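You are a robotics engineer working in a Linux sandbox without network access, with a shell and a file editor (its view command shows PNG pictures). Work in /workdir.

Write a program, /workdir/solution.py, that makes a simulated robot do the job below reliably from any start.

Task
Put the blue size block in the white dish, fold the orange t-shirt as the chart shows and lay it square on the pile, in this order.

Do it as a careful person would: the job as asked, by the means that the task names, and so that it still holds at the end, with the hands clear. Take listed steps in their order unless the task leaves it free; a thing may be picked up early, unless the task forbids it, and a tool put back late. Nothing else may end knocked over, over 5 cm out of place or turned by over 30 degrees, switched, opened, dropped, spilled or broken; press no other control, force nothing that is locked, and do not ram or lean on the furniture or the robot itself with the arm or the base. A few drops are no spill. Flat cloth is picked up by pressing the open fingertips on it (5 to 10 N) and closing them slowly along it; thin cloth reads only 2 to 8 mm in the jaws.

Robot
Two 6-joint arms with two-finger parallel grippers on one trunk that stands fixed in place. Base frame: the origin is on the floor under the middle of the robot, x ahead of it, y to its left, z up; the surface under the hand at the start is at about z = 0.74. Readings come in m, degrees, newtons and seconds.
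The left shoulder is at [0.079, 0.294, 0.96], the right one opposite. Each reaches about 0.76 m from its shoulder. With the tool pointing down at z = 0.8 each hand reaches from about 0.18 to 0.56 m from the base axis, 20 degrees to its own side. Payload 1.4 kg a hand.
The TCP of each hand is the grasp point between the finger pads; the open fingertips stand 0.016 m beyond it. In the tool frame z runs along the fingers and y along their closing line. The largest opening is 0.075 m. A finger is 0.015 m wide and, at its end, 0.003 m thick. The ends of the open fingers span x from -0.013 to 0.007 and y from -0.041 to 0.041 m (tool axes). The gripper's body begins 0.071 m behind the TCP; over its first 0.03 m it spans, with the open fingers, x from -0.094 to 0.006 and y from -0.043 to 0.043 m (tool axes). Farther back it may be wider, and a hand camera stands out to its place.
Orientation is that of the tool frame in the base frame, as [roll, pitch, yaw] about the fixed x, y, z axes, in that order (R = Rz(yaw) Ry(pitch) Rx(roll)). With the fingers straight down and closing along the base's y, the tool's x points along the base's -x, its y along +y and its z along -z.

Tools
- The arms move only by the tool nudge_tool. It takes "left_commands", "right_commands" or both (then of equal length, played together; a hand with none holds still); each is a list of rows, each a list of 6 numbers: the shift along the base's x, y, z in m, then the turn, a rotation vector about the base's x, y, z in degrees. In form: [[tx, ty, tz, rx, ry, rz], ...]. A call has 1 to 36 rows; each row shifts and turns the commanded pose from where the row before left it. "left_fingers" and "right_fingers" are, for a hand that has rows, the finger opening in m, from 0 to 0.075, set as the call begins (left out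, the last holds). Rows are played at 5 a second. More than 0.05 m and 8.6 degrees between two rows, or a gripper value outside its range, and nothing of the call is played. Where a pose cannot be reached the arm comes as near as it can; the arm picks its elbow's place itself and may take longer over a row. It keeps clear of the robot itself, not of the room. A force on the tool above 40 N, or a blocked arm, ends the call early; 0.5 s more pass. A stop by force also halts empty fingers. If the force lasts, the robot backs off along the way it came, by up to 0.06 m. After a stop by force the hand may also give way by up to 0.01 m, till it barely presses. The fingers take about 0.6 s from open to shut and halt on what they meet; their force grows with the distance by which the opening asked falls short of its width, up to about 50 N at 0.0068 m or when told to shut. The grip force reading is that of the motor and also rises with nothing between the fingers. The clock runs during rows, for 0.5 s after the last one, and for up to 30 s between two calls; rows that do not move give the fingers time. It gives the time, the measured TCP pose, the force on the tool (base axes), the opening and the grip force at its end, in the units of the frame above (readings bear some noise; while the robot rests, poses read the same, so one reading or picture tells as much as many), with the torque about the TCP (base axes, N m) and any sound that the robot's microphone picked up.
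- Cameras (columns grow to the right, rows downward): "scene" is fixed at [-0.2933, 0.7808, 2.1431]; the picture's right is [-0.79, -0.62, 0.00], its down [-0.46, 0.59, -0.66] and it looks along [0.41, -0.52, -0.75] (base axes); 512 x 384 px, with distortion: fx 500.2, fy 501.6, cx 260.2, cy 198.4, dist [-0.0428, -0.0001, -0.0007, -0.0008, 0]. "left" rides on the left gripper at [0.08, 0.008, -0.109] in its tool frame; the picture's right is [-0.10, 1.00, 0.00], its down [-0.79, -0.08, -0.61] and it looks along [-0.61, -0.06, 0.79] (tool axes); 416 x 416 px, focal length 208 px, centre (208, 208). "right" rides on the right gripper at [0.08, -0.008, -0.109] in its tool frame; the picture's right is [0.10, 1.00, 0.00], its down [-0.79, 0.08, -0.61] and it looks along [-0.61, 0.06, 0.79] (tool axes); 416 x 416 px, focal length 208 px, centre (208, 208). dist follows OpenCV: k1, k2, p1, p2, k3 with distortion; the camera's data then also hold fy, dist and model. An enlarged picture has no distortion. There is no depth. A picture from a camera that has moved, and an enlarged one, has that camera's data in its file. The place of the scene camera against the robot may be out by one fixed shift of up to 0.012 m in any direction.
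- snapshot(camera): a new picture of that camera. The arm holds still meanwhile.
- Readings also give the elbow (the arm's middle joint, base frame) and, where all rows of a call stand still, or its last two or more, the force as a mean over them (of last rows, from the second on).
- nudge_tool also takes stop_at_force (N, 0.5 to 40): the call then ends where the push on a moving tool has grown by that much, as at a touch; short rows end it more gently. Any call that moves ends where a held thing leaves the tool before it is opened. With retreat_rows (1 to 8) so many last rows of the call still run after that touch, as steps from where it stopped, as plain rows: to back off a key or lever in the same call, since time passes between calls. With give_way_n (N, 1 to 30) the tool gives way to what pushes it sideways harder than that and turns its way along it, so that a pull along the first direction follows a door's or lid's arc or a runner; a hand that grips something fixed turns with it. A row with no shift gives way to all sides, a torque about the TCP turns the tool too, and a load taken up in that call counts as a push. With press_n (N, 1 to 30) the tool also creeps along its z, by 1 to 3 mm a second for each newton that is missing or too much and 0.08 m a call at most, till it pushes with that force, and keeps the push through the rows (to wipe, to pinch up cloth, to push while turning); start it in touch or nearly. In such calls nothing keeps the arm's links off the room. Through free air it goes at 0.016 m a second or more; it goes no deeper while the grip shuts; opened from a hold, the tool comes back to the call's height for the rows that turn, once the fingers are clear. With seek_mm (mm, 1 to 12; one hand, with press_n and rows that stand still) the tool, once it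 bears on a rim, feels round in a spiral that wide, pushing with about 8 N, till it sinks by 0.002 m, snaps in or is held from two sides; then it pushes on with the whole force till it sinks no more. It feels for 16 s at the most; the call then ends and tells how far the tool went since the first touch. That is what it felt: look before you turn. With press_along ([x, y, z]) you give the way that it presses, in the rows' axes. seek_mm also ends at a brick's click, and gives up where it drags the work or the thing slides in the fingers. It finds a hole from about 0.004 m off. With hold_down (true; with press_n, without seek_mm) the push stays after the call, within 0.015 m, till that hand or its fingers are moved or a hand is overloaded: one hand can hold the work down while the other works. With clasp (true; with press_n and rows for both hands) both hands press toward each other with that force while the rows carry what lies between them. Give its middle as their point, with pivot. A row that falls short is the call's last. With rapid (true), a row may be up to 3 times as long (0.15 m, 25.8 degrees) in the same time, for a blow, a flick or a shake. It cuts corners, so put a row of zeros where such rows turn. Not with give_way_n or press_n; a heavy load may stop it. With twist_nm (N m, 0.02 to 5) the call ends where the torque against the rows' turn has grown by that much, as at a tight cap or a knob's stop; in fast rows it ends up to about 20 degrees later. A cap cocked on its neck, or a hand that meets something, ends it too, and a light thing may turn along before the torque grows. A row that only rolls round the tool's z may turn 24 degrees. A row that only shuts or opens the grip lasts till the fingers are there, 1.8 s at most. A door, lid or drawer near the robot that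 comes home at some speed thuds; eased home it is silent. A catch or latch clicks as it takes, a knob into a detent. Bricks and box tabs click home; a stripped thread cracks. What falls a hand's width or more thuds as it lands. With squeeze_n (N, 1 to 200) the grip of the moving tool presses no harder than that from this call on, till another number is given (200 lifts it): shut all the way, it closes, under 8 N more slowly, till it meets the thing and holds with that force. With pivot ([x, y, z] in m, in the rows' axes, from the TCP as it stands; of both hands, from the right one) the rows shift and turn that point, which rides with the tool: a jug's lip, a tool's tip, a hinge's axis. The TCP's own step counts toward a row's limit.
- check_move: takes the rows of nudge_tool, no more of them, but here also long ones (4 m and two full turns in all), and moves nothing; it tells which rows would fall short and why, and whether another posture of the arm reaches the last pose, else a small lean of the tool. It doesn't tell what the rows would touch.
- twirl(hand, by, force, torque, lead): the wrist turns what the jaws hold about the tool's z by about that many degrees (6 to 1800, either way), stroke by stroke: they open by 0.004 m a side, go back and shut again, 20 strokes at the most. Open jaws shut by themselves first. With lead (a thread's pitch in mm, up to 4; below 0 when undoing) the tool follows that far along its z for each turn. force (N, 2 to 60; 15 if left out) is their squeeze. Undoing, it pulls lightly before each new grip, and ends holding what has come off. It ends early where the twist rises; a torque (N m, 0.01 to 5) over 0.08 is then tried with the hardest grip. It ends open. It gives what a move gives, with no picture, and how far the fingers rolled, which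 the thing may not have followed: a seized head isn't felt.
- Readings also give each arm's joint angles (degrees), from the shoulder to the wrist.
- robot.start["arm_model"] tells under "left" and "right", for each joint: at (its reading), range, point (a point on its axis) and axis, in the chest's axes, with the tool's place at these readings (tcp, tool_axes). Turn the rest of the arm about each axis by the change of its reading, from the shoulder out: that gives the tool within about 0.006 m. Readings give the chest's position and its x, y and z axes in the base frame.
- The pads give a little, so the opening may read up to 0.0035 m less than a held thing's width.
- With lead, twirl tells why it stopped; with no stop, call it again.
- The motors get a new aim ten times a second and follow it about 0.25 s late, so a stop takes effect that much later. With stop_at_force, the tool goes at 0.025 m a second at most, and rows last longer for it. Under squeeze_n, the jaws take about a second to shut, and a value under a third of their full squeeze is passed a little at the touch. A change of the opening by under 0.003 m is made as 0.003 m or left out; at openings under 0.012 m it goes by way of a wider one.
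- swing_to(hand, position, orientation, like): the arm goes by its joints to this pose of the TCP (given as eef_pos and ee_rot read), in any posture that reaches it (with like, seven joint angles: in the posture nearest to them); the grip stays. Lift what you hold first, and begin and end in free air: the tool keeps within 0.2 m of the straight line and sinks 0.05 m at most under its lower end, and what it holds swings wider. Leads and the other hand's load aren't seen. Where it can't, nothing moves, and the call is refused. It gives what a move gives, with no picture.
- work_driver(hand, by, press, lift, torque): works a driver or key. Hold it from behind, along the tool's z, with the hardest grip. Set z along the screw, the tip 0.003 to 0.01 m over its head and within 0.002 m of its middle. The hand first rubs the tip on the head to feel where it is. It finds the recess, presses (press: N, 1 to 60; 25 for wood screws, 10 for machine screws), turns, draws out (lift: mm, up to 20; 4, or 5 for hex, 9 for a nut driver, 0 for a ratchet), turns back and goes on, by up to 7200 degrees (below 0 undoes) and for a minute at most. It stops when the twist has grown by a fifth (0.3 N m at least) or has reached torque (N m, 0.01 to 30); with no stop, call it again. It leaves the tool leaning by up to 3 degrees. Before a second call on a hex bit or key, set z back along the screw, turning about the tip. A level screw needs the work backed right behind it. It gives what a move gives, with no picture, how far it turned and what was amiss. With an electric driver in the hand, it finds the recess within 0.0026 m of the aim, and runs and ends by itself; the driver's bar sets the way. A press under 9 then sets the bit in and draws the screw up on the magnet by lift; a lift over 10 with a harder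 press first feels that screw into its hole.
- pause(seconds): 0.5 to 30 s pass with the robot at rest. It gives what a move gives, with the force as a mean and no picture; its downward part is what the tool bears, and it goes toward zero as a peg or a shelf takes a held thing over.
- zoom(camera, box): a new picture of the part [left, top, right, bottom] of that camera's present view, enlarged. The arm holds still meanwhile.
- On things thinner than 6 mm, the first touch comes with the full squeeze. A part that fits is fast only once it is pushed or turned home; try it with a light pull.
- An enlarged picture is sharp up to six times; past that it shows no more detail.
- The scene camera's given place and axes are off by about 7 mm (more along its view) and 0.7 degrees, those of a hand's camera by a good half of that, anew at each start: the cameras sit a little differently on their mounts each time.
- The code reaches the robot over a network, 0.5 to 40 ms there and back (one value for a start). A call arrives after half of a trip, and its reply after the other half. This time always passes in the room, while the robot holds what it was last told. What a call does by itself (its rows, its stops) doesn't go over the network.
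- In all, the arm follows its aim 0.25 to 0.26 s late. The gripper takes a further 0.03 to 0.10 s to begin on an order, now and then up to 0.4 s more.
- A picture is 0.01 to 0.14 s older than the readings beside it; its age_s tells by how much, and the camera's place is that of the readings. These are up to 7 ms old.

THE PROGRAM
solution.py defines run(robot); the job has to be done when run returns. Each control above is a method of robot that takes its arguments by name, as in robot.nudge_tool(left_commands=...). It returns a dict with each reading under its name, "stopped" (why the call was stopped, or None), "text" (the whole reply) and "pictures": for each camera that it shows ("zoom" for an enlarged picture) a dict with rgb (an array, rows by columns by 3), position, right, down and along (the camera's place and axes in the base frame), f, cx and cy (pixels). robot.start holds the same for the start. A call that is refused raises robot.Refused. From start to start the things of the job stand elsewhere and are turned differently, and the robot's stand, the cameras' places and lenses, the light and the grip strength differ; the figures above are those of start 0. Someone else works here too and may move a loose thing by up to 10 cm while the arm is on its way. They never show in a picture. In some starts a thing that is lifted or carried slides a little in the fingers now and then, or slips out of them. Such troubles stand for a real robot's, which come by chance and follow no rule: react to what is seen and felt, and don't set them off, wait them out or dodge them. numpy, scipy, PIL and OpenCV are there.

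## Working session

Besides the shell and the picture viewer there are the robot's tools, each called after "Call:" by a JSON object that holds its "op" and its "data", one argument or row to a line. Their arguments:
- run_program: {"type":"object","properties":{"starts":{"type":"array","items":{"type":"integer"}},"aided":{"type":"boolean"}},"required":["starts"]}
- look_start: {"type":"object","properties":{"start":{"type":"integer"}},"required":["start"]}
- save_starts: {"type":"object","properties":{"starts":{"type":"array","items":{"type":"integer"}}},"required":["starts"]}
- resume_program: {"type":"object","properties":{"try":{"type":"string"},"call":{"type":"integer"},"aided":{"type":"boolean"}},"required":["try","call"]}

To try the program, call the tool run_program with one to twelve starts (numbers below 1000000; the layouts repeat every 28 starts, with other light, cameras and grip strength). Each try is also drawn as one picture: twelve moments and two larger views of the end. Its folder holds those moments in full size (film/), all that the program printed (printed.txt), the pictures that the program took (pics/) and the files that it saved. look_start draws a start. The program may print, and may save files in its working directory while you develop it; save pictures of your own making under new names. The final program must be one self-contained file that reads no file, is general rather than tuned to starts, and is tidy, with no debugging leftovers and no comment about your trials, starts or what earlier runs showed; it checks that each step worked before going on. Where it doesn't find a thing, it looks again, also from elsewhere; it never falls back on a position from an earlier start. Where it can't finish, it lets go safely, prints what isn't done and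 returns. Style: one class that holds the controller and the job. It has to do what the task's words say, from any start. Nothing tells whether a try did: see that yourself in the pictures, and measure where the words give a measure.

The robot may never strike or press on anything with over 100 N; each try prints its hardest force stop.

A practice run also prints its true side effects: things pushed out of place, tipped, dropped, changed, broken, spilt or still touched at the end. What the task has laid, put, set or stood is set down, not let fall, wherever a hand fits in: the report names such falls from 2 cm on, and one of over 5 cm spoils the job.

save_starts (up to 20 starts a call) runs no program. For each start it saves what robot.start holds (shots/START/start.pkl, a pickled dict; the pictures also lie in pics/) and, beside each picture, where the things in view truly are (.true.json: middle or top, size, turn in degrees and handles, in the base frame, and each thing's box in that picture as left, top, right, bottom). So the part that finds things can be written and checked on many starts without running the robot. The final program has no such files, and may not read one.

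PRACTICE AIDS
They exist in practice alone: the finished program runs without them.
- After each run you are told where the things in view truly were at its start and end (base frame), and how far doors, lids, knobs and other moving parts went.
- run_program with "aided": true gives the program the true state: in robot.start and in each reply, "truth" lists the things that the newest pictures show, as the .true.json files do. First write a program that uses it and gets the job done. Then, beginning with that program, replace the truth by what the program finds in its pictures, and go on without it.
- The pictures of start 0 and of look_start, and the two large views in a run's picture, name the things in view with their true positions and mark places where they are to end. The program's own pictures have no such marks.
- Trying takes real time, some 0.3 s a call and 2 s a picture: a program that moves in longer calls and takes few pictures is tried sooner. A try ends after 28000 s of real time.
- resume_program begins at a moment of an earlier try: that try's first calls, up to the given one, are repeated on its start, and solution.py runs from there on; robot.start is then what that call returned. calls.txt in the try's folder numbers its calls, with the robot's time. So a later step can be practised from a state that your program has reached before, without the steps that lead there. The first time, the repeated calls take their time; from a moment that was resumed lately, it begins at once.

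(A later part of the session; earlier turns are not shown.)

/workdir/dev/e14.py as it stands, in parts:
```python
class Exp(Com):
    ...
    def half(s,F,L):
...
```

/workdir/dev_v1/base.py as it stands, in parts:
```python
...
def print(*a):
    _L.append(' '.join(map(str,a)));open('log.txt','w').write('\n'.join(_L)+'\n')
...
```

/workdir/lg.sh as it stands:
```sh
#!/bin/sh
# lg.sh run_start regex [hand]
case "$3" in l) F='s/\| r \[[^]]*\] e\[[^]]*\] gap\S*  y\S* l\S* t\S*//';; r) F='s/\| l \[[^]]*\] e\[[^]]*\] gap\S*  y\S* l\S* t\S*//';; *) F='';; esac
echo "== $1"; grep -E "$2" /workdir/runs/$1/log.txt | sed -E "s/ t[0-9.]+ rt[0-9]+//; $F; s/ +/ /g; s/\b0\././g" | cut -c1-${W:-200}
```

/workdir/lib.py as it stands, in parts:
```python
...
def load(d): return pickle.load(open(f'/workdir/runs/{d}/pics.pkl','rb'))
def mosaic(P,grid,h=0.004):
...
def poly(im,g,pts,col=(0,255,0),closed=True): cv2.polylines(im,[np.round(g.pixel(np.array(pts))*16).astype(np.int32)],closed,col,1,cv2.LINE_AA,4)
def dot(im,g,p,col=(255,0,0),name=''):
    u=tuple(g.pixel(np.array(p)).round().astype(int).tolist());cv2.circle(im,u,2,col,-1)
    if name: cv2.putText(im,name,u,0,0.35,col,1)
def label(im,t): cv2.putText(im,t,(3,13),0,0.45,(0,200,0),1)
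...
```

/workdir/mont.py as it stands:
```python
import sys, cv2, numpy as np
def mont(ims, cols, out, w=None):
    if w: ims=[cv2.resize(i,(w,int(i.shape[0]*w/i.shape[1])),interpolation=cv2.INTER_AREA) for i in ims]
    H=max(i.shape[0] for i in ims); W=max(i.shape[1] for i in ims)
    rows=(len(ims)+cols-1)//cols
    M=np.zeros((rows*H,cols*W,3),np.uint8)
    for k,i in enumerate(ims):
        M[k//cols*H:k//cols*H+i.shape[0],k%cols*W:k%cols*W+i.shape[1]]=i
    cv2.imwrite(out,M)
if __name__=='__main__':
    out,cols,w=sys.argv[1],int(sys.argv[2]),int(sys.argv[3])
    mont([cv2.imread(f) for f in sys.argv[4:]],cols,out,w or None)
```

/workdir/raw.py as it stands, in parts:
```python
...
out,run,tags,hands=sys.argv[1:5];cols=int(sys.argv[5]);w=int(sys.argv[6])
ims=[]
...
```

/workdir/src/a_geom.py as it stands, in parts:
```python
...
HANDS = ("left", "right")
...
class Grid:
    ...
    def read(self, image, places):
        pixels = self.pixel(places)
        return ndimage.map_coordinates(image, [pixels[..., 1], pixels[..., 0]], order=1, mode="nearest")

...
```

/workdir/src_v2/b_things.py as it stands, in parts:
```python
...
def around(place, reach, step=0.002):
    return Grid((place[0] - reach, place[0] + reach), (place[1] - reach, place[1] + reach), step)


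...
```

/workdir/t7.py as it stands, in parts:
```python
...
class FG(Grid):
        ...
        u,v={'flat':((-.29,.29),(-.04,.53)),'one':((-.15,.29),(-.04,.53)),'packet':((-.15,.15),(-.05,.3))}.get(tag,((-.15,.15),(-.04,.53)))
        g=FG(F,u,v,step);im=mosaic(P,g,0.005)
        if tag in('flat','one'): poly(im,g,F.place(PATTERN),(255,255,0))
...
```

```bash
cd /workdir && python3 t3.py v/a.png 0.001 3 028:done:0.055 && python3 t7.py v/b.png 0.001 5 028:packet && python3 t7.py v/c.png 0.0014 4 028:one && for i in 0 1 2 3 5 6 7 9 10 18; do W=170 ./lg.sh 028_start$i "PINCH (flat|one|strip|packet)|TIPS|LANDS|END|COLLAR|STOP"; done
```

```text
== 028_start0
PINCH flat (.044, .007) [('l', 4.4), ('r', 3.2)]
TIPS flat [.455 .086] 87.1 {'right': array([-.173, .041]), 'left': array([-.249, .35 ])}
LANDS {'right': array([-.04 , .014]), 'left': array([-.012, .355])}
PINCH one (.044, .007) [('l', 3.8), ('r', 3.6)]
TIPS one [.393 .114] 84.7 {'right': array([.146, .014]), 'left': array([.241, .36 ])}
LANDS {'right': array([ .053, -.002]), 'left': array([-.013, .348])}
PINCH strip (.052, .01) [('l', 5.9), ('r', 1.9)]
PINCH strip (.056999999999999995, .01) [('l', 4.6), ('r', 2.3)]
PINCH strip (.06199999999999999, .01) [('l', 4.8), ('r', 2.3)]
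END [.381 .088] 84.4 .459
COLLAR [.25 .236] truth .2427474349780286
PINCH packet (.048, .01) [('l', 4.0), ('r', 6.1)]
END [.386 .082] 81.3 .255
STOP end stopped in row 7 (right hand): the arm was blocked (forearm on something outside); the commanded pose is now the measured one
== 028_start1
PINCH flat (.044, .007) [('l', 3.0), ('r', 3.2)]
TIPS flat [ .448 -.003] 87.6 {'right': array([-.18 , .047]), 'left': array([-.255, .352])}
LANDS {'right': array([-.04 , .014]), 'left': array([-.006, .357])}
PINCH one (.044, .007) [('l', 2.7), ('r', 2.5)]
TIPS one [.404 .032] 85.5 {'right': array([ .143, -.027]), 'left': array([.241, .36 ])}
LANDS {'right': array([.102, .005]), 'left': array([.012, .348])}
PINCH strip (.052, .01) [('l', 3.6), ('r', 2.3)]
PINCH strip (.056999999999999995, .01) [('l', 3.0), ('r', .0)]
PINCH strip (.06199999999999999, .01) [('l', 4.6), ('r', .0)]
PINCH strip (.06699999999999999, .01) [('l', 3.8), ('r', .0)]
 r=super().take_end(*a);s.say('END',s.shirt.origin,round(s.shirt.yaw,1),round(r[0],3));return r
== 028_start2
PINCH flat (.044, .007) [('l', 3.5), ('r', 6.1)]
TIPS flat [ .491 -.043] 84.2 {'right': array([-.164, .039]), 'left': array([-.245, .362])}
LANDS {'right': array([-.04 , .014]), 'left': array([-.016, .367])}
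PINCH one (.044, .007) [('l', 2.3), ('r', 2.9)]
TIPS one [ .409 -.007] 85.9 {'right': array([ .15 , -.029]), 'left': array([.236, .362])}
LANDS {'right': array([.074, .006]), 'left': array([.003, .35 ])}
PINCH strip (.052, .01) [('l', 2.0), ('r', .0)]
PINCH strip (.056999999999999995, .01) [('l', 3.2), ('r', .0)]
PINCH strip (.06199999999999999, .01) [('l', 3.5), ('r', .0)]
STOP strip stopped in row 17 (right hand): the force on the tool passed its limit at 40 N (the readings are from after the stop); the commanded pose is now the measured o
PINCH strip (.06699999999999999, .01) [('l', 3.2), ('r', .0)]
 r=super().take_end(*a);s.say('END',s.shirt.origin,round(s.shirt.yaw,1),round(r[0],3));return r
== 028_start3
PINCH flat (.044, .007) [('l', 2.9), ('r', 3.8)]
TIPS flat [.475 .037] 91.0 {'right': array([-.171, .022]), 'left': array([-.254, .349])}
LANDS {'right': array([-.04 , .014]), 'left': array([-.007, .354])}
PINCH one (.044, .007) [('l', 1.9), ('r', 2.4)]
TIPS one [.399 .069] 85.2 {'right': array([ .169, -.023]), 'left': array([.243, .365])}
LANDS {'right': array([.048, .004]), 'left': array([-.006, .353])}
PINCH strip (.052, .01) [('l', 4.6), ('r', 2.9)]
END [.413 .045] 85.6 .469
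COLLAR [.247 .232] truth .24069775171784283
PINCH packet (.048, .01) [('l', 6.5), ('r', 5.3)]
END [.41 .045] 86.2 .243
== 028_start5
STOP H1 elbow: [.183, -.1509, 1.1589] left joints allow a turn about the tool's z of: [80.0, -130.0] right joints allow a turn about the tool's z of: [110.0, -130.0] ches
STOP H1 ht_elbow: [.1839, -.1521, 1.1589] left joints allow a turn about the tool's z of: [10.0, .0] right joints allow a turn about the tool's z of: [110.0, -10.0] chest
STOP flat stopped in row 1 (left hand): the force on the tool passed its limit at 40 N (the readings are from after the stop); the commanded pose is now the measured one
PINCH flat (.044, .007) [('l', 33.1), ('r', 8.4)]
PINCH flat (.039, .007) [('l', 2.5), ('r', 3.2)]
TIPS flat [ .446 -.032] 86.8 {'right': array([-.157, .05 ]), 'left': array([-.242, .353])}
LANDS {'right': array([-.04 , .014]), 'left': array([-.019, .358])}
PINCH one (.044, .007) [('l', 4.2), ('r', 2.5)]
TIPS one [.408 .003] 85.8 {'right': array([ .159, -.034]), 'left': array([.231, .352])}
LANDS {'right': array([ .03 , -.006]), 'left': array([-.019, .34 ])}
PINCH strip (.052, .01) [('l', 3.6), ('r', 1.7)]
PINCH strip (.056999999999999995, .01) [('l', 4.2), ('r', 2.7)]
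PINCH strip (.06199999999999999, .01) [('l', 6.7), ('r', 2.5)]
END [ .402 -.03 ] 86.6 .462
COLLAR [.274 .254] truth .26389041654585965
PINCH packet (.048, .01) [('l', 5.5), ('r', 6.3)]
END [.432 .02 ] 94.6 .245
== 028_start6
STOP pick stopped in row 1 (right hand): the force on the tool passed its limit at 40 N (the readings are from after the stop); the commanded pose is now the measured one
PINCH flat (.044, .007) [('l', 4.8), ('r', 2.7)]
TIPS flat [.496 .002] 92.3 {'right': array([-.171, -.002]), 'left': array([-.248, .356])}
LANDS {'right': array([-.04 , .014]), 'left': array([-.013, .361])}
PINCH one (.044, .007) [('l', 3.6), ('r', 2.4)]
TIPS one [.404 .032] 85.5 {'right': array([.175, .046]), 'left': array([.24 , .372])}
LANDS {'right': array([.009, .018]), 'left': array([-.028, .36 ])}
PINCH strip (.052, .01) [('l', 3.9), ('r', 2.7)]
STOP strip stopped in row 2 (right hand): the force on the tool passed its limit at 40 N (the readings are from after the stop); the commanded pose is now the measured on
PINCH strip (.056999999999999995, .01) [('l', 21.3), ('r', 48.0)]
STOP strip stopped in row 3 (right hand): the force on the tool passed its limit at 40 N (the readings are from after the stop); the commanded pose is now the measured on
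PINCH strip (.052, .01) [('l', 4.8), ('r', 2.7)]
END [.384 .015] 85.3 .472
COLLAR [.24 .243] truth .23895707425324275
PINCH packet (.048, .01) [('l', 6.0), ('r', 4.8)]
END [.39 .023] 87.9 .248
== 028_start7
STOP pick stopped in row 1 (right hand): the force on the tool passed its limit at 40 N (the readings are from after the stop); the commanded pose is now the measured one
STOP H1 s allow a turn about the tool's z of: [40.0, -130.0] right joints allow a turn about the tool's z of: [120.0, -120.0] chest position: [-.0001, .0001, .9598] chest
PINCH flat (.044, .007) [('l', 4.8), ('r', 2.4)]
TIPS flat [ .516 -.072] 94.2 {'right': array([-.179, .069]), 'left': array([-.251, .343])}
LANDS {'right': array([-.04 , .014]), 'left': array([-.01 , .348])}
PINCH one (.044, .007) [('l', 2.0), ('r', 5.1)]
TIPS one [ .41 -.015] 86.0 {'right': array([.156, .006]), 'left': array([.23 , .352])}
LANDS {'right': array([.106, .027]), 'left': array([.024, .34 ])}
STOP strip stopped in row 2 (right hand): the force on the tool passed its limit at 40 N (the readings are from after the stop); the commanded pose is now the measured on
PINCH strip (.052, .01) [('l', 32.0), ('r', 40.5)]
PINCH strip (.047, .01) [('l', 4.1), ('r', .0)]
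PINCH strip (.052, .01) [('l', 5.4), ('r', .0)]
PINCH strip (.056999999999999995, .01) [('l', 5.4), ('r', .0)]
 r=super().take_end(*a);s.say('END',s.shirt.origin,round(s.shirt.yaw,1),round(r[0],3));return r
== 028_start9
PINCH flat (.044, .007) [('l', 4.8), ('r', 7.5)]
TIPS flat [ .508 -.05 ] 92.9 {'right': array([-.164, .04 ]), 'left': array([-.253, .349])}
LANDS {'right': array([-.04 , .014]), 'left': array([-.008, .354])}
PINCH one (.044, .007) [('l', 3.3), ('r', 2.4)]
TIPS one [ .41 -.015] 86.0 {'right': array([.173, .021]), 'left': array([.232, .348])}
LANDS {'right': array([.077, .02 ]), 'left': array([-.019, .336])}
PINCH strip (.052, .01) [('l', 4.5), ('r', .0)]
STOP strip stopped in row 3 (right hand): the force on the tool passed its limit at 40 N (the readings are from after the stop); the commanded pose is now the measured on
PINCH strip (.056999999999999995, .01) [('l', 6.0), ('r', .0)]
PINCH strip (.06199999999999999, .01) [('l', 6.0), ('r', .0)]
PINCH strip (.06699999999999999, .01) [('l', 6.6), ('r', .0)]
 r=super().take_end(*a);s.say('END',s.shirt.origin,round(s.shirt.yaw,1),round(r[0],3));return r
== 028_start10
PINCH flat (.044, .007) [('l', 2.7), ('r', 6.1)]
TIPS flat [ .462 -.051] 89.5 {'right': array([-.17 , .042]), 'left': array([-.251, .349])}
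LANDS {'right': array([-.04 , .014]), 'left': array([-.01 , .354])}
PINCH one (.044, .007) [('l', 2.4), ('r', 3.6)]
TIPS one [ .41 -.015] 86.0 {'right': array([ .145, -.003]), 'left': array([.245, .341])}
LANDS {'right': array([.057, .016]), 'left': array([-.003, .329])}
PINCH strip (.052, .01) [('l', 2.2), ('r', .0)]
PINCH strip (.056999999999999995, .01) [('l', 2.9), ('r', .0)]
STOP strip stopped in row 2 (right hand): the force on the tool passed its limit at 40 N (the readings are from after the stop); the commanded pose is now the measured on
PINCH strip (.06199999999999999, .01) [('l', 3.4), ('r', 50.5)]
STOP strip stopped in row 2 (right hand): the force on the tool passed its limit at 40 N (the readings are from after the stop); the commanded pose is now the measured on
PINCH strip (.056999999999999995, .01) [('l', 22.9), ('r', 47.9)]
 r=super().take_end(*a);s.say('END',s.shirt.origin,round(s.shirt.yaw,1),round(r[0],3));return r
== 028_start18
PINCH flat (.044, .007) [('l', 3.2), ('r', 5.8)]
TIPS flat [.504 .089] 85.8 {'right': array([-.173, .04 ]), 'left': array([-.245, .354])}
LANDS {'right': array([-.04 , .014]), 'left': array([-.016, .359])}
PINCH one (.044, .007) [('l', 2.2), ('r', 2.6)]
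TIPS one [.393 .119] 84.7 {'right': array([ .154, -.02 ]), 'left': array([.23 , .368])}
LANDS {'right': array([.079, .007]), 'left': array([.006, .356])}
PINCH strip (.052, .01) [('l', 3.5), ('r', .0)]
PINCH strip (.056999999999999995, .01) [('l', 8.3), ('r', 1.9)]
PINCH strip (.06199999999999999, .01) [('l', 12.2), ('r', 2.2)]
END [.412 .1 ] 86.1 .461
COLLAR [.242 .236] truth .23524920625169948
PINCH packet (.048, .01) [('l', 7.7), ('r', 4.5)]
END [.417 .087] 83.2 .249
```

View /workdir/v/a.png

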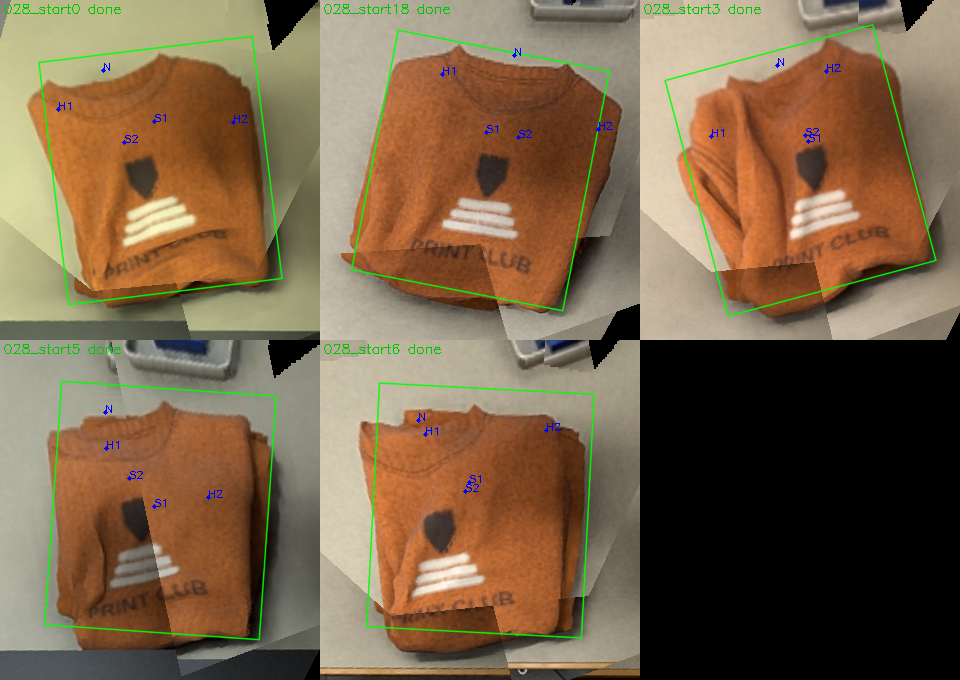

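View /workdir/v/b.png

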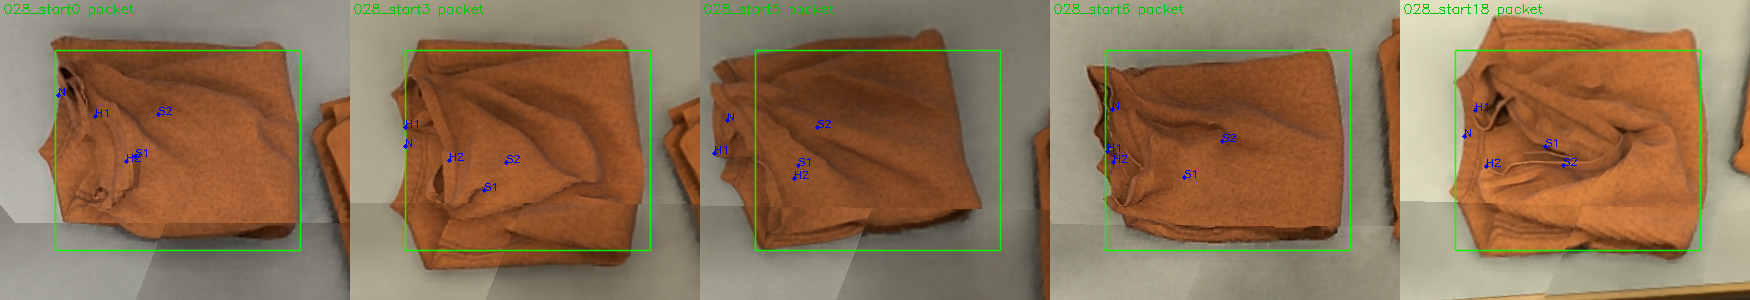

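View /workdir/v/c.png

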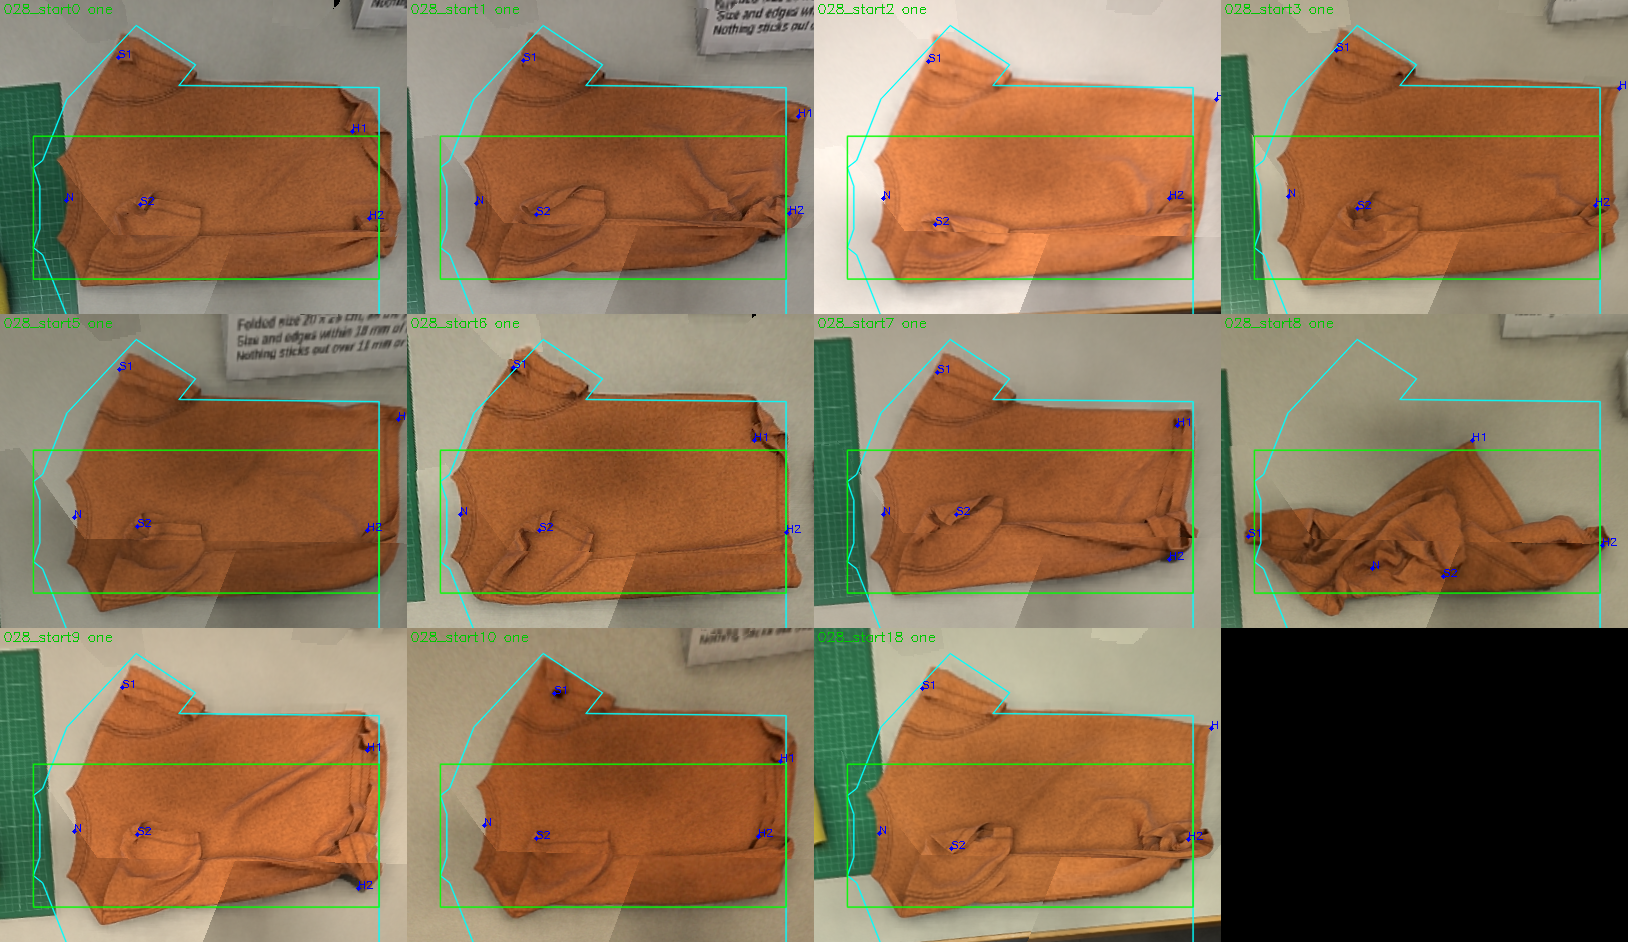

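```bash
cd /workdir && cat lib.py && python3 - <<'E'
import re
s=open('t7.py').read()
s=s.replace("        g=FG(F,u,v,step)","        if os.environ.get('UV'): u,v=eval(os.environ['UV'])\n        g=FG(F,u,v,step)")
open('t7.py','w').write(s)
E
UV="(-.21,.21),(-.07,.15)" python3 t7.py v/a.png 0.0008 6 028:flat; for i in 0 1 2 3 5 6 7 8 9 10 18; do W=170 ./lg.sh 028_start$i "PINCH (shake|H1)|(flat|laid) truth"; done; for i in 0 3 5 6 18; do W=200 ./lg.sh 028_start$i "end truth"; done
```

```text
"""offline helpers: load survey pictures with calibrated poses"""
import sys,pickle,glob,numpy as np,cv2,json,os
for f in sorted(glob.glob('/workdir/src/[a-c]*.py')): exec(open(f).read())
from mont import mont
np.set_printoptions(precision=3,suppress=True,linewidth=200)
def load(d): return pickle.load(open(f'/workdir/runs/{d}/pics.pkl','rb'))
def mosaic(P,grid,h=0.004):
    acc=np.zeros(grid.shape+(3,));best=np.zeros(grid.shape)
    for p in P:
        if p['hand'] in('scene','zoom'): continue
        free=grid.warp(p,cv2.erode(free_view(p),np.ones((5,5),np.uint8),borderValue=0)*255,h)>250
        d=np.linalg.norm(np.concatenate([grid.places,np.full(grid.shape+(1,),TABLE)],-1)-p['position'],axis=-1)
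        w=free*(p['position'][2]-TABLE)/d**3
        im=grid.warp(p,p['rgb'],h);m=w>best;acc[m]=im[m];best[m]=w[m]
    return np.ascontiguousarray(acc.astype(np.uint8)[...,::-1])
def survey(d):
    A=load(d);P=[p for p in A if p['tag']=='survey' and p['hand'] in HANDS]
    later=[p for p in A if p['tag']!='survey'];E=later[0]['errors']
    c=ShirtFolder.__new__(ShirtFolder);c.errors=E
    return [c.corrected(p) for p in P],P[-1]['truth']
def poly(im,g,pts,col=(0,255,0),closed=True): cv2.polylines(im,[np.round(g.pixel(np.array(pts))*16).astype(np.int32)],closed,col,1,cv2.LINE_AA,4)
def dot(im,g,p,col=(255,0,0),name=''):
    u=tuple(g.pixel(np.array(p)).round().astype(int).tolist());cv2.circle(im,u,2,col,-1)
    if name: cv2.putText(im,name,u,0,0.35,col,1)
def label(im,t): cv2.putText(im,t,(3,13),0,0.45,(0,200,0),1)
SURVEYS=sorted(os.path.basename(d) for d in glob.glob('/workdir/runs/024_*')+glob.glob('/workdir/runs/008_*')+glob.glob('/workdir/runs/006_*') if os.path.isdir(d))
== 028_start0
PINCH shake (.035, .007) [('l', 2.7)]
PINCH shake (.055, .007) [('r', 3.6)]
 laid truth [[.331, .444, .756], [.314, .146, .762], [.235, .443, .741], [.676, .543, .756], [.464, .59, .744]] .61 .777
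PINCH H1 (.03, .003) [('l', 3.6)]
 flat truth [[.554, .132, .756], [.284, .154, .76], [.238, .445, .741], [.684, .453, .755], [.493, .544, .744]] .87 .777
== 028_start1
PINCH shake (.035, .007) [('l', 5.3)]
PINCH shake (.055, .007) [('r', 3.2)]
 laid truth [[.318, .392, .759], [.303, .107, .755], [.216, .378, .745], [.666, .49, .757], [.457, .527, .742]] .58 .774
PINCH H1 (.03, .003) [('l', 2.9)]
 flat truth [[.561, .0, .765], [.264, .066, .752], [.214, .358, .747], [.666, .38, .752], [.473, .461, .742]] .85 .775
== 028_start2
PINCH shake (.035, .007) [('l', 3.5)]
PINCH shake (.055, .007) [('r', 6.1)]
 laid truth [[.383, .354, .759], [.379, .064, .756], [.292, .337, .741], [.744, .456, .745], [.526, .489, .742]] .57 .783
PINCH H1 (.03, .003) [('l', 3.8)]
PINCH H1 (.024999999999999998, .003) [('l', 3.2)]
 flat truth [[.626, -.066, .752], [.339, .034, .742], [.281, .337, .745], [.725, .332, .751], [.543, .419, .742]] .85 .775
== 028_start3
PINCH shake (.035, .007) [('l', 2.9)]
PINCH shake (.055, .007) [('r', 5.0)]
 laid truth [[.321, .427, .755], [.325, .119, .768], [.229, .405, .741], [.671, .525, .753], [.459, .564, .744]] .58 .787
PINCH H1 (.03, .003) [('l', 3.6)]
 flat truth [[.616, .024, .757], [.301, .07, .76], [.226, .38, .741], [.678, .426, .753], [.477, .498, .742]] .89 .779
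== 028_start5
PINCH shake (.035, .007) [('l', 3.6)]
PINCH shake (.055, .007) [('r', 5.1)]
 laid truth [[.321, .374, .746], [.31, .078, .764], [.223, .353, .741], [.673, .464, .751], [.459, .506, .742]] .59 .778
PINCH H1 (.03, .003) [('l', 3.4)]
 flat truth [[.568, -.024, .772], [.288, .054, .75], [.223, .33, .741], [.68, .349, .749], [.482, .433, .742]] .86 .779
 flat truth [[.577, -.036, .773], [.294, .054, .754], [.235, .332, .748], [.68, .349, .749], [.482, .433, .742]] .87 .773
== 028_start6
PINCH shake (.035, .007) [('l', 3.3)]
PINCH shake (.055, .007) [('r', 5.4)]
 laid truth [[.317, .403, .753], [.326, .098, .76], [.223, .389, .741], [.688, .491, .77], [.46, .54, .742]] .59 .78
PINCH H1 (.03, .003) [('l', 3.3)]
 flat truth [[.599, .043, .767], [.331, -.01, .754], [.237, .341, .741], [.696, .39, .762], [.49, .465, .742]] .91 .77
== 028_start7
PINCH shake (.035, .007) [('l', 2.7)]
PINCH shake (.055, .007) [('r', 6.5)]
 laid truth [[.337, .342, .754], [.338, .054, .76], [.268, .294, .741], [.691, .441, .749], [.472, .47, .744]] .55 .791
PINCH H1 (.03, .003) [('l', 3.4)]
 flat truth [[.616, -.015, .758], [.334, .001, .745], [.261, .252, .741], [.688, .333, .754], [.487, .396, .742]] .8 .786
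== 028_start8
PINCH shake (.035, .007) [('l', 4.0)]
PINCH shake (.055, .007) [('r', 3.1)]
 laid truth [[.316, .363, .754], [.312, .047, .764], [.243, .334, .741], [.676, .445, .764], [.459, .494, .743]] .59 .775
PINCH H1 (.03, .003) [('l', 3.7)]
 flat truth [[.564, -.024, .767], [.289, .001, .751], [.475, .059, .787], [.639, .306, .76], [.543, .15, .752]] .35 .81
== 028_start9
PINCH shake (.035, .007) [('l', 3.3)]
PINCH shake (.055, .007) [('r', 6.0)]
 laid truth [[.329, .357, .755], [.334, .064, .761], [.238, .332, .741], [.683, .46, .746], [.468, .492, .744]] .58 .782
PINCH H1 (.03, .003) [('l', 3.0)]
 flat truth [[.605, -.002, .764], [.335, .006, .752], [.249, .288, .741], [.695, .347, .754], [.495, .415, .742]] .85 .775
== 028_start10
PINCH shake (.035, .007) [('l', 3.3)]
PINCH shake (.055, .007) [('r', 3.9)]
 laid truth [[.32, .346, .754], [.309, .049, .76], [.224, .336, .744], [.668, .437, .762], [.459, .486, .742]] .59 .784
PINCH H1 (.03, .003) [('l', 3.2)]
 flat truth [[.557, -.019, .758], [.284, .02, .749], [.222, .301, .741], [.659, .307, .774], [.479, .409, .742]] .84 .774
== 028_start18
PINCH shake (.035, .007) [('l', 2.9)]
PINCH shake (.055, .007) [('r', 3.8)]
 laid truth [[.387, .455, .75], [.381, .147, .757], [.286, .435, .741], [.742, .551, .752], [.523, .588, .744]] .6 .778
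PINCH H1 (.03, .003) [('l', 3.5)]
 flat truth [[.633, .07, .757], [.329, .16, .749], [.288, .447, .741], [.741, .466, .751], [.548, .553, .745]] .87 .771
== 028_start0
 end truth [[.38, .051, .784], [.367, -.124, .804], [.347, -.015, .816], [.368, -.045, .797], [.419, .006, .783]] .25 .831
== 028_start3
 end truth [[.391, -.02, .787], [.456, -.135, .789], [.392, -.114, .813], [.386, -.117, .8], [.462, -.086, .783]] .28 .832
== 028_start5
 end truth [[.375, -.105, .786], [.326, -.207, .802], [.345, -.128, .797], [.317, -.153, .801], [.411, -.104, .783]] .26 .824
== 028_start6
 end truth [[.457, -.079, .787], [.461, -.2, .792], [.4, -.119, .808], [.409, -.123, .795], [.471, -.072, .787]] .25 .827
== 028_start18
 end truth [[.56, -.05, .791], [.505, -.206, .772], [.497, -.126, .793], [.502, -.094, .799], [.579, -.122, .783]] .31 .823
```

View /workdir/v/a.png

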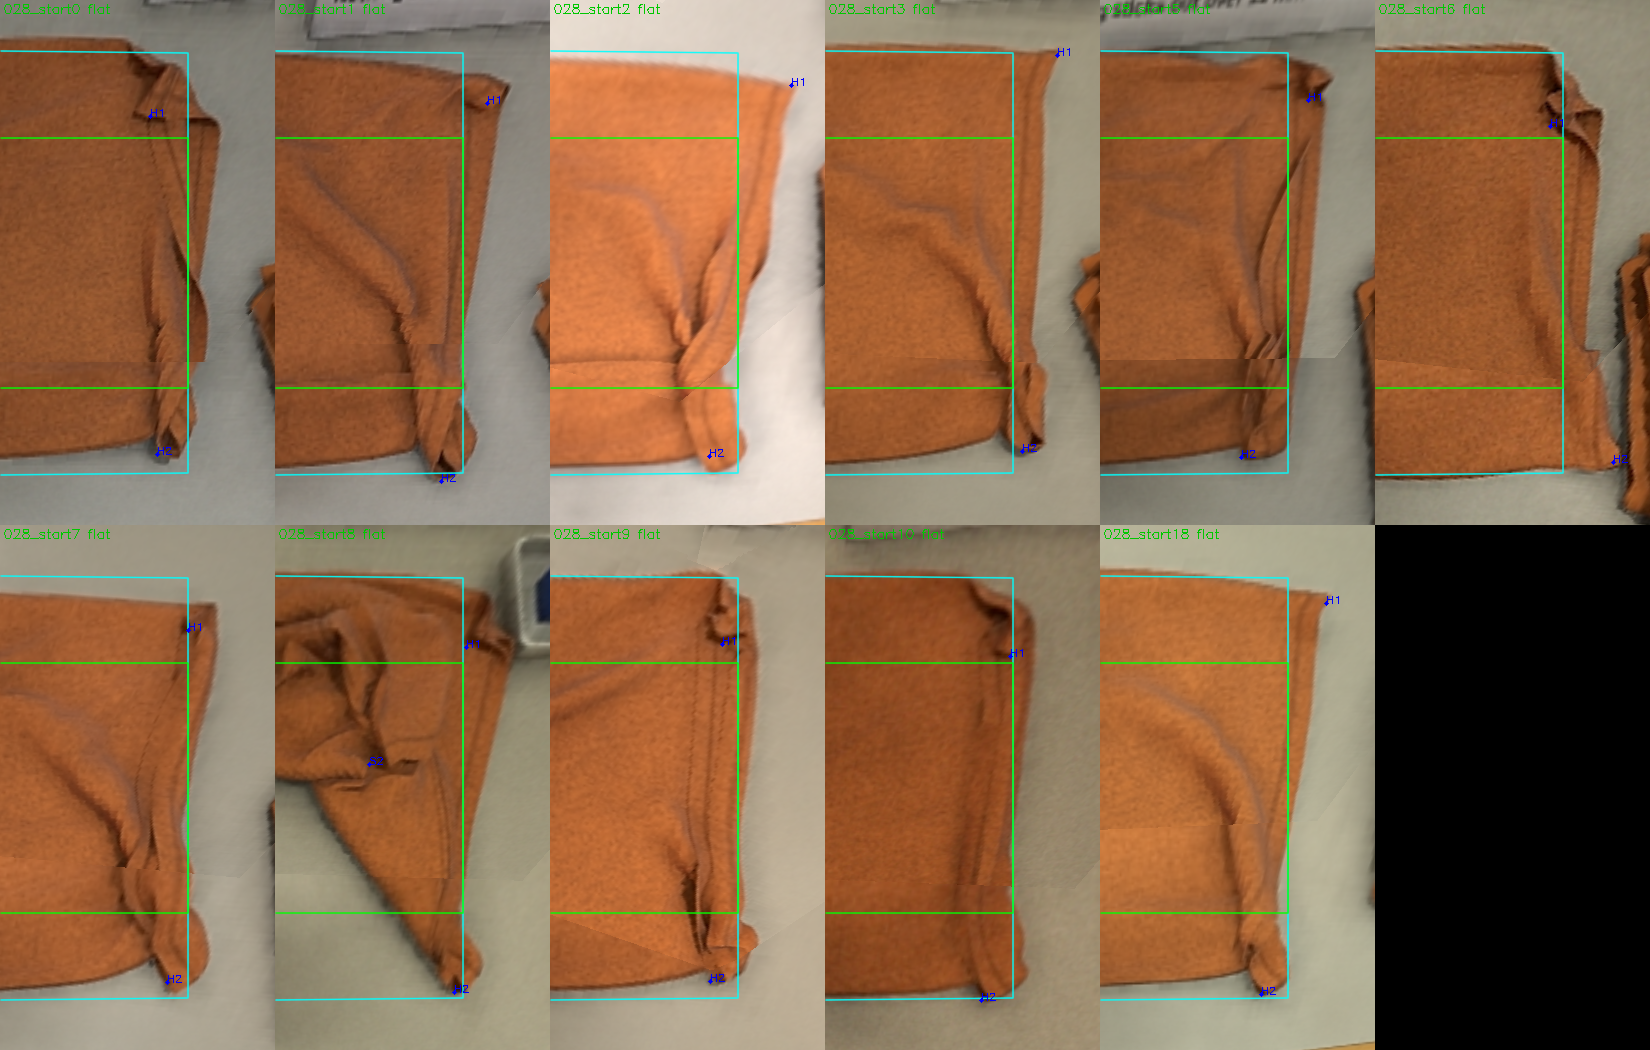

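```bash
cd /workdir && cat > t8.py <<'E'
"""t8.py out step cols run:tag:hand[:half[:h]] views centred where that hand pinched next"""
from lib import *
out,step,cols=sys.argv[1],float(sys.argv[2]),int(sys.argv[3]);ims=[]
for a in sys.argv[4:]:
    r,tag,hand,*o=a.split(':');half=float(o[0]) if o else .08;h=float(o[1]) if len(o)>1 else .005
    for d in sorted(glob.glob(f'runs/{r}' if 'start' in r else f'runs/{r}_*'),key=lambda d:int(d.split('start')[1]) if os.path.isdir(d) else 0):
      if not os.path.exists(d+'/pics.pkl'): continue
      A=load(d[5:]);ST=pickle.load(open(d+'/states.pkl','rb'))
      G=[]
      for p in [p for p in A if p['tag']==tag and p['hand'] in HANDS]:
        if G and p['call']-G[-1][-1]['call']<=3 and len(G[-1])<3: G[-1].append(p)
        else: G.append([p])
      for P in G:
        c=[n for n in sorted(ST) if n>P[-1]['call'] and ST[n]['state']['opening'][hand]==0]
        if not c or c[0]-P[-1]['call']>6: continue
        st=ST[c[0]]['state'];pl,R=st['aim'][hand];op=ST[max(n for n in ST if n<c[0])]['state']['opening'][hand]
        g=around(pl,half,step);im=mosaic(P,g,h)
        for sg in(1,-1):
            f=pl+sg*R[:,1]*op/2;poly(im,g,[f+R[:,0]*.0075,f-R[:,0]*.0075],(0,255,255),False)
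        t=P[-1]['truth'].get('orange t-shirt')
        if t:
            for n,q in zip(['H1','H2','S2','S1','N'],t['own_corners']+[t['neck']]): dot(im,g,q,name=n)
        L=[l for l in open(d+'/log.txt') if l.startswith(f'#{c[0]} ')]
        gap=L[0].split('| '+hand[0])[1].split('gap')[1].split()[0] if L else ''
        label(im,d[5:]+' '+gap);ims.append(im)
mont(ims,cols,out)
E
python3 t8.py v/a.png 0.0006 6 028:tip:right 027:tip:right
```

```text
(no output)
```

View /workdir/v/a.png

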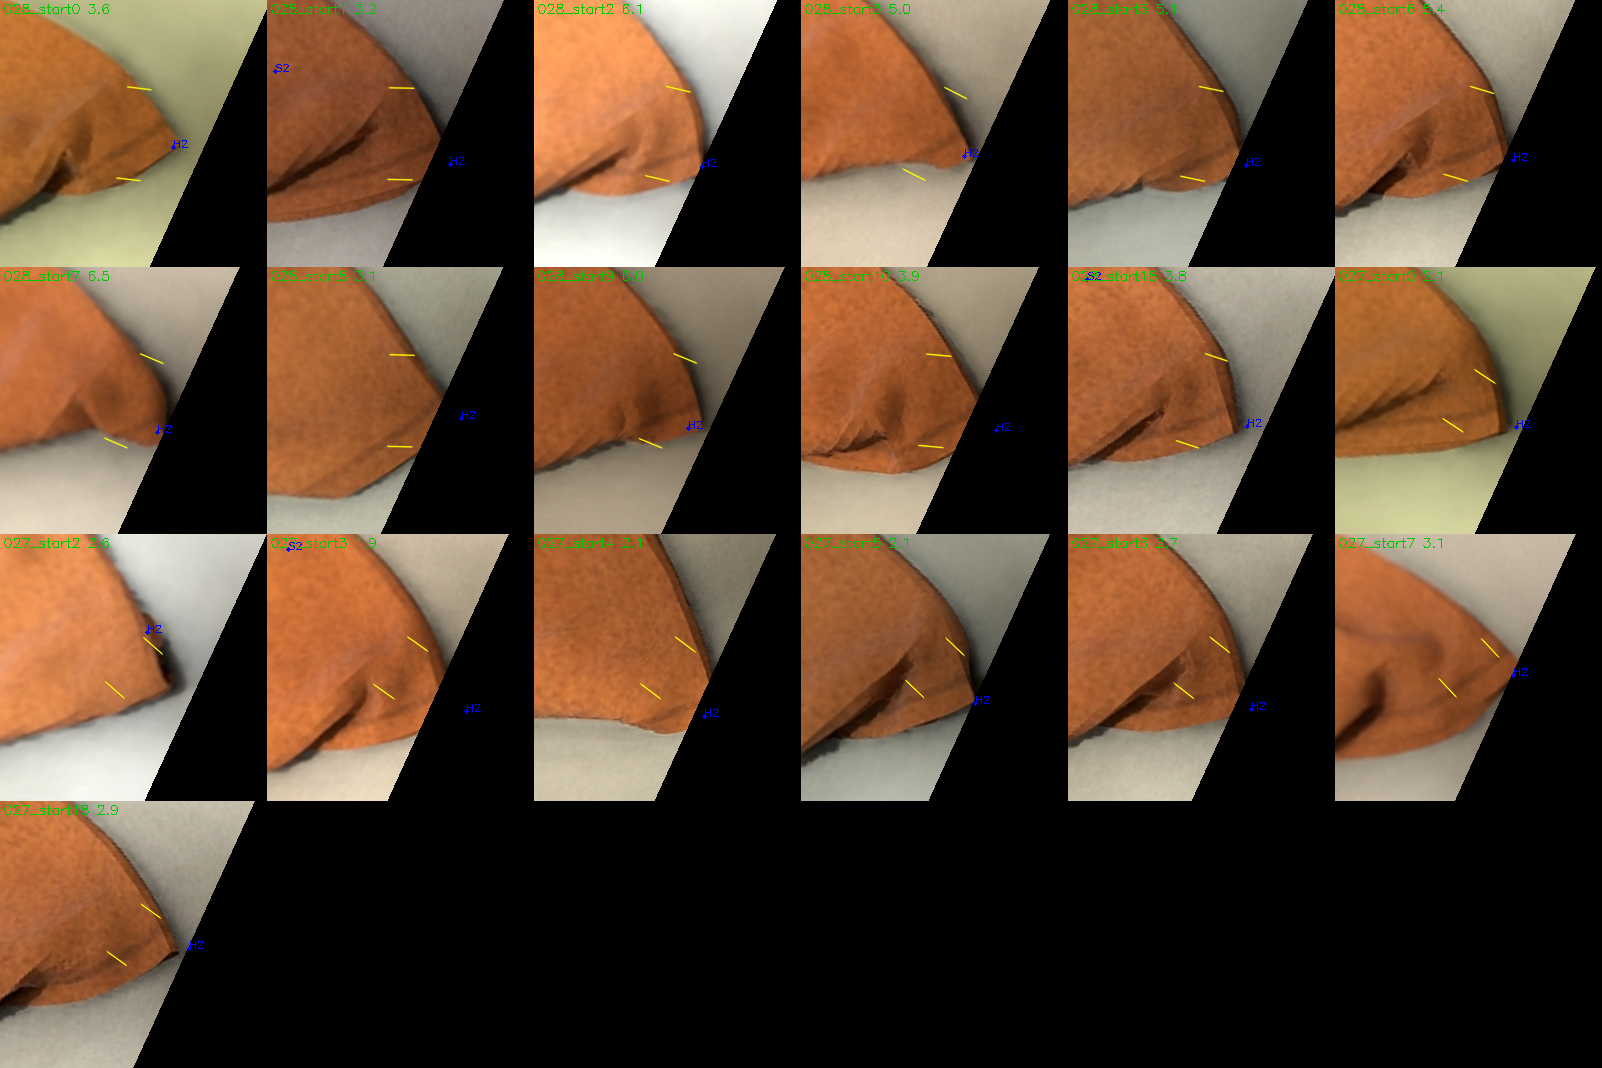

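```bash
cd /workdir && cat raw.py; cat > t9.py <<'E'
"""t9.py out cols width run:tag:hand ... raw pictures"""
from lib import *
out,cols,w=sys.argv[1],int(sys.argv[2]),int(sys.argv[3]);ims=[]
for a in sys.argv[4:]:
    r,tags,hand,*k=a.split(':')
    for d in sorted(glob.glob(f'runs/{r}' if 'start' in r else f'runs/{r}_*'),key=lambda d:int(d.split('start')[1]) if os.path.isdir(d) else 0):
      if not os.path.exists(d+'/pics.pkl'): continue
      P=[p for p in load(d[5:]) if p['tag'] in tags.split(',') and p['hand']==hand]
      if k and P: P=[P[int(k[0])]]
      for p in P:
        im=np.ascontiguousarray(p['rgb'][...,::-1]);im=cv2.resize(im,(w,w*im.shape[0]//im.shape[1]),interpolation=cv2.INTER_CUBIC);label(im,d[5:]+' '+p['tag']);ims.append(im)
mont(ims,cols,out)
E
python3 t9.py v/a.png 4 420 028:lay,end:zoom; grep -h "top_z\|truth" runs/023*/log.txt | tail -3; python3 - <<'E'
import pickle,glob
for d in sorted(glob.glob('/workdir/runs/023*/pics.pkl'))+['/workdir/runs/028_start6/pics.pkl']:
    A=pickle.load(open(d,'rb'));print(d,[(p['tag'],p['truth'].get('orange t-shirt',{}).get('top_z')) for p in A[-30:]]);print(A[-1]['truth'].get('orange t-shirt'));print(A[-1]['truth'].get('pile'))
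E
```

```text
import sys,pickle,glob,cv2,numpy as np
from mont import mont
out,run,tags,hands=sys.argv[1:5];cols=int(sys.argv[5]);w=int(sys.argv[6])
ims=[]
for r in run.split(','):
  for d in sorted(glob.glob(f'runs/{r}' if 'start' in r else f'runs/{r}_*')):
    for p in pickle.load(open(d+'/pics.pkl','rb')):
        if (tags=='*' or p['tag'] in tags.split(',')) and p['hand'] in hands.split(','):
            im=np.ascontiguousarray(p['rgb'][...,::-1]);cv2.putText(im,f"{d[5:]} {p['tag']} #{p['call']}",(3,14),0,0.5,(0,255,0),1);ims.append(im)
mont(ims,cols,out,w or None)
    lay truth [[0.467, -0.125, 0.783], [0.481, -0.203, 0.785], [0.437, -0.258, 0.798], [0.437, -0.176, 0.79], [0.525, -0.201, 0.783]]
    lay truth [[0.466, -0.119, 0.783], [0.477, -0.2, 0.786], [0.431, -0.255, 0.797], [0.434, -0.177, 0.797], [0.511, -0.195, 0.783]]
    done truth [[0.466, -0.119, 0.783], [0.475, -0.2, 0.785], [0.429, -0.255, 0.796], [0.433, -0.176, 0.798], [0.508, -0.194, 0.783]]
/workdir/runs/023_start2/pics.pkl [('halfup', 0.937), ('halfup', 0.937), ('packet', 0.777), ('packet', 0.777), ('packet', 0.777), ('packet', 0.777), ('packet', 0.777), ('lift', 1.064), ('turn', 1.067), ('lay', 0.941), ('lay', 0.829), ('done', 0.816), ('done', 0.816), ('done', 0.816), ('done', 0.816)]
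{'name': 'orange t-shirt', 'centre': [0.382, -0.168, 0.788], 'corners': [[0.285, -0.259, 0.758], [0.502, -0.275, 0.803], [0.497, -0.071, 0.786], [0.301, -0.064, 0.777]], 'top_z': 0.816, 'own_corners': [[0.466, -0.119, 0.783], [0.475, -0.2, 0.785], [0.429, -0.255, 0.796], [0.433, -0.176, 0.798]], 'lies_open': 0.27, 'neck': [0.508, -0.194, 0.783]}
{'name': 'folded orange t-shirt', 'centre': [0.454, -0.176, 0.771], 'size': [0.215, 0.244, 0.021], 'yaw': -97.0, 'tilt': 0, 'foot_top_z': [0.761, 0.781]}
/workdir/runs/028_start6/pics.pkl [('strip', 0.785), ('strip', 0.785), ('strip', 0.785), ('strip', 0.785), ('strip', 0.785), ('strip', 0.785), ('strip', 0.785), ('strip', 0.785), ('strip', 0.785), ('collar', 0.937), ('collar', 0.937), ('pile', 0.791), ('pile', 0.791), ('pile', 0.791), ('pile', 0.791), ('pile', 0.791), ('pile', 0.791), ('pile', 0.791), ('packet', 0.791), ('packet', 0.791), ('packet', 0.791), ('lay', 0.838), ('done', 0.827), ('done', 0.827), ('done', 0.827), ('done', 0.827), ('done', 0.827), ('done', 0.827), ('done', 0.827), ('end', 0.827)]
{'name': 'orange t-shirt', 'centre': [0.359, -0.12, 0.797], 'corners': [[0.245, -0.049, 0.798], [0.263, -0.205, 0.794], [0.478, -0.204, 0.79], [0.474, -0.012, 0.795]], 'top_z': 0.827, 'own_corners': [[0.457, -0.079, 0.787], [0.461, -0.2, 0.792], [0.4, -0.119, 0.808], [0.409, -0.123, 0.795]], 'lies_open': 0.25, 'neck': [0.471, -0.072, 0.787]}
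{'name': 'folded orange t-shirt', 'centre': [0.381, -0.134, 0.771], 'size': [0.215, 0.244, 0.021], 'yaw': -93.0, 'tilt': 0, 'foot_top_z': [0.761, 0.781]}
```

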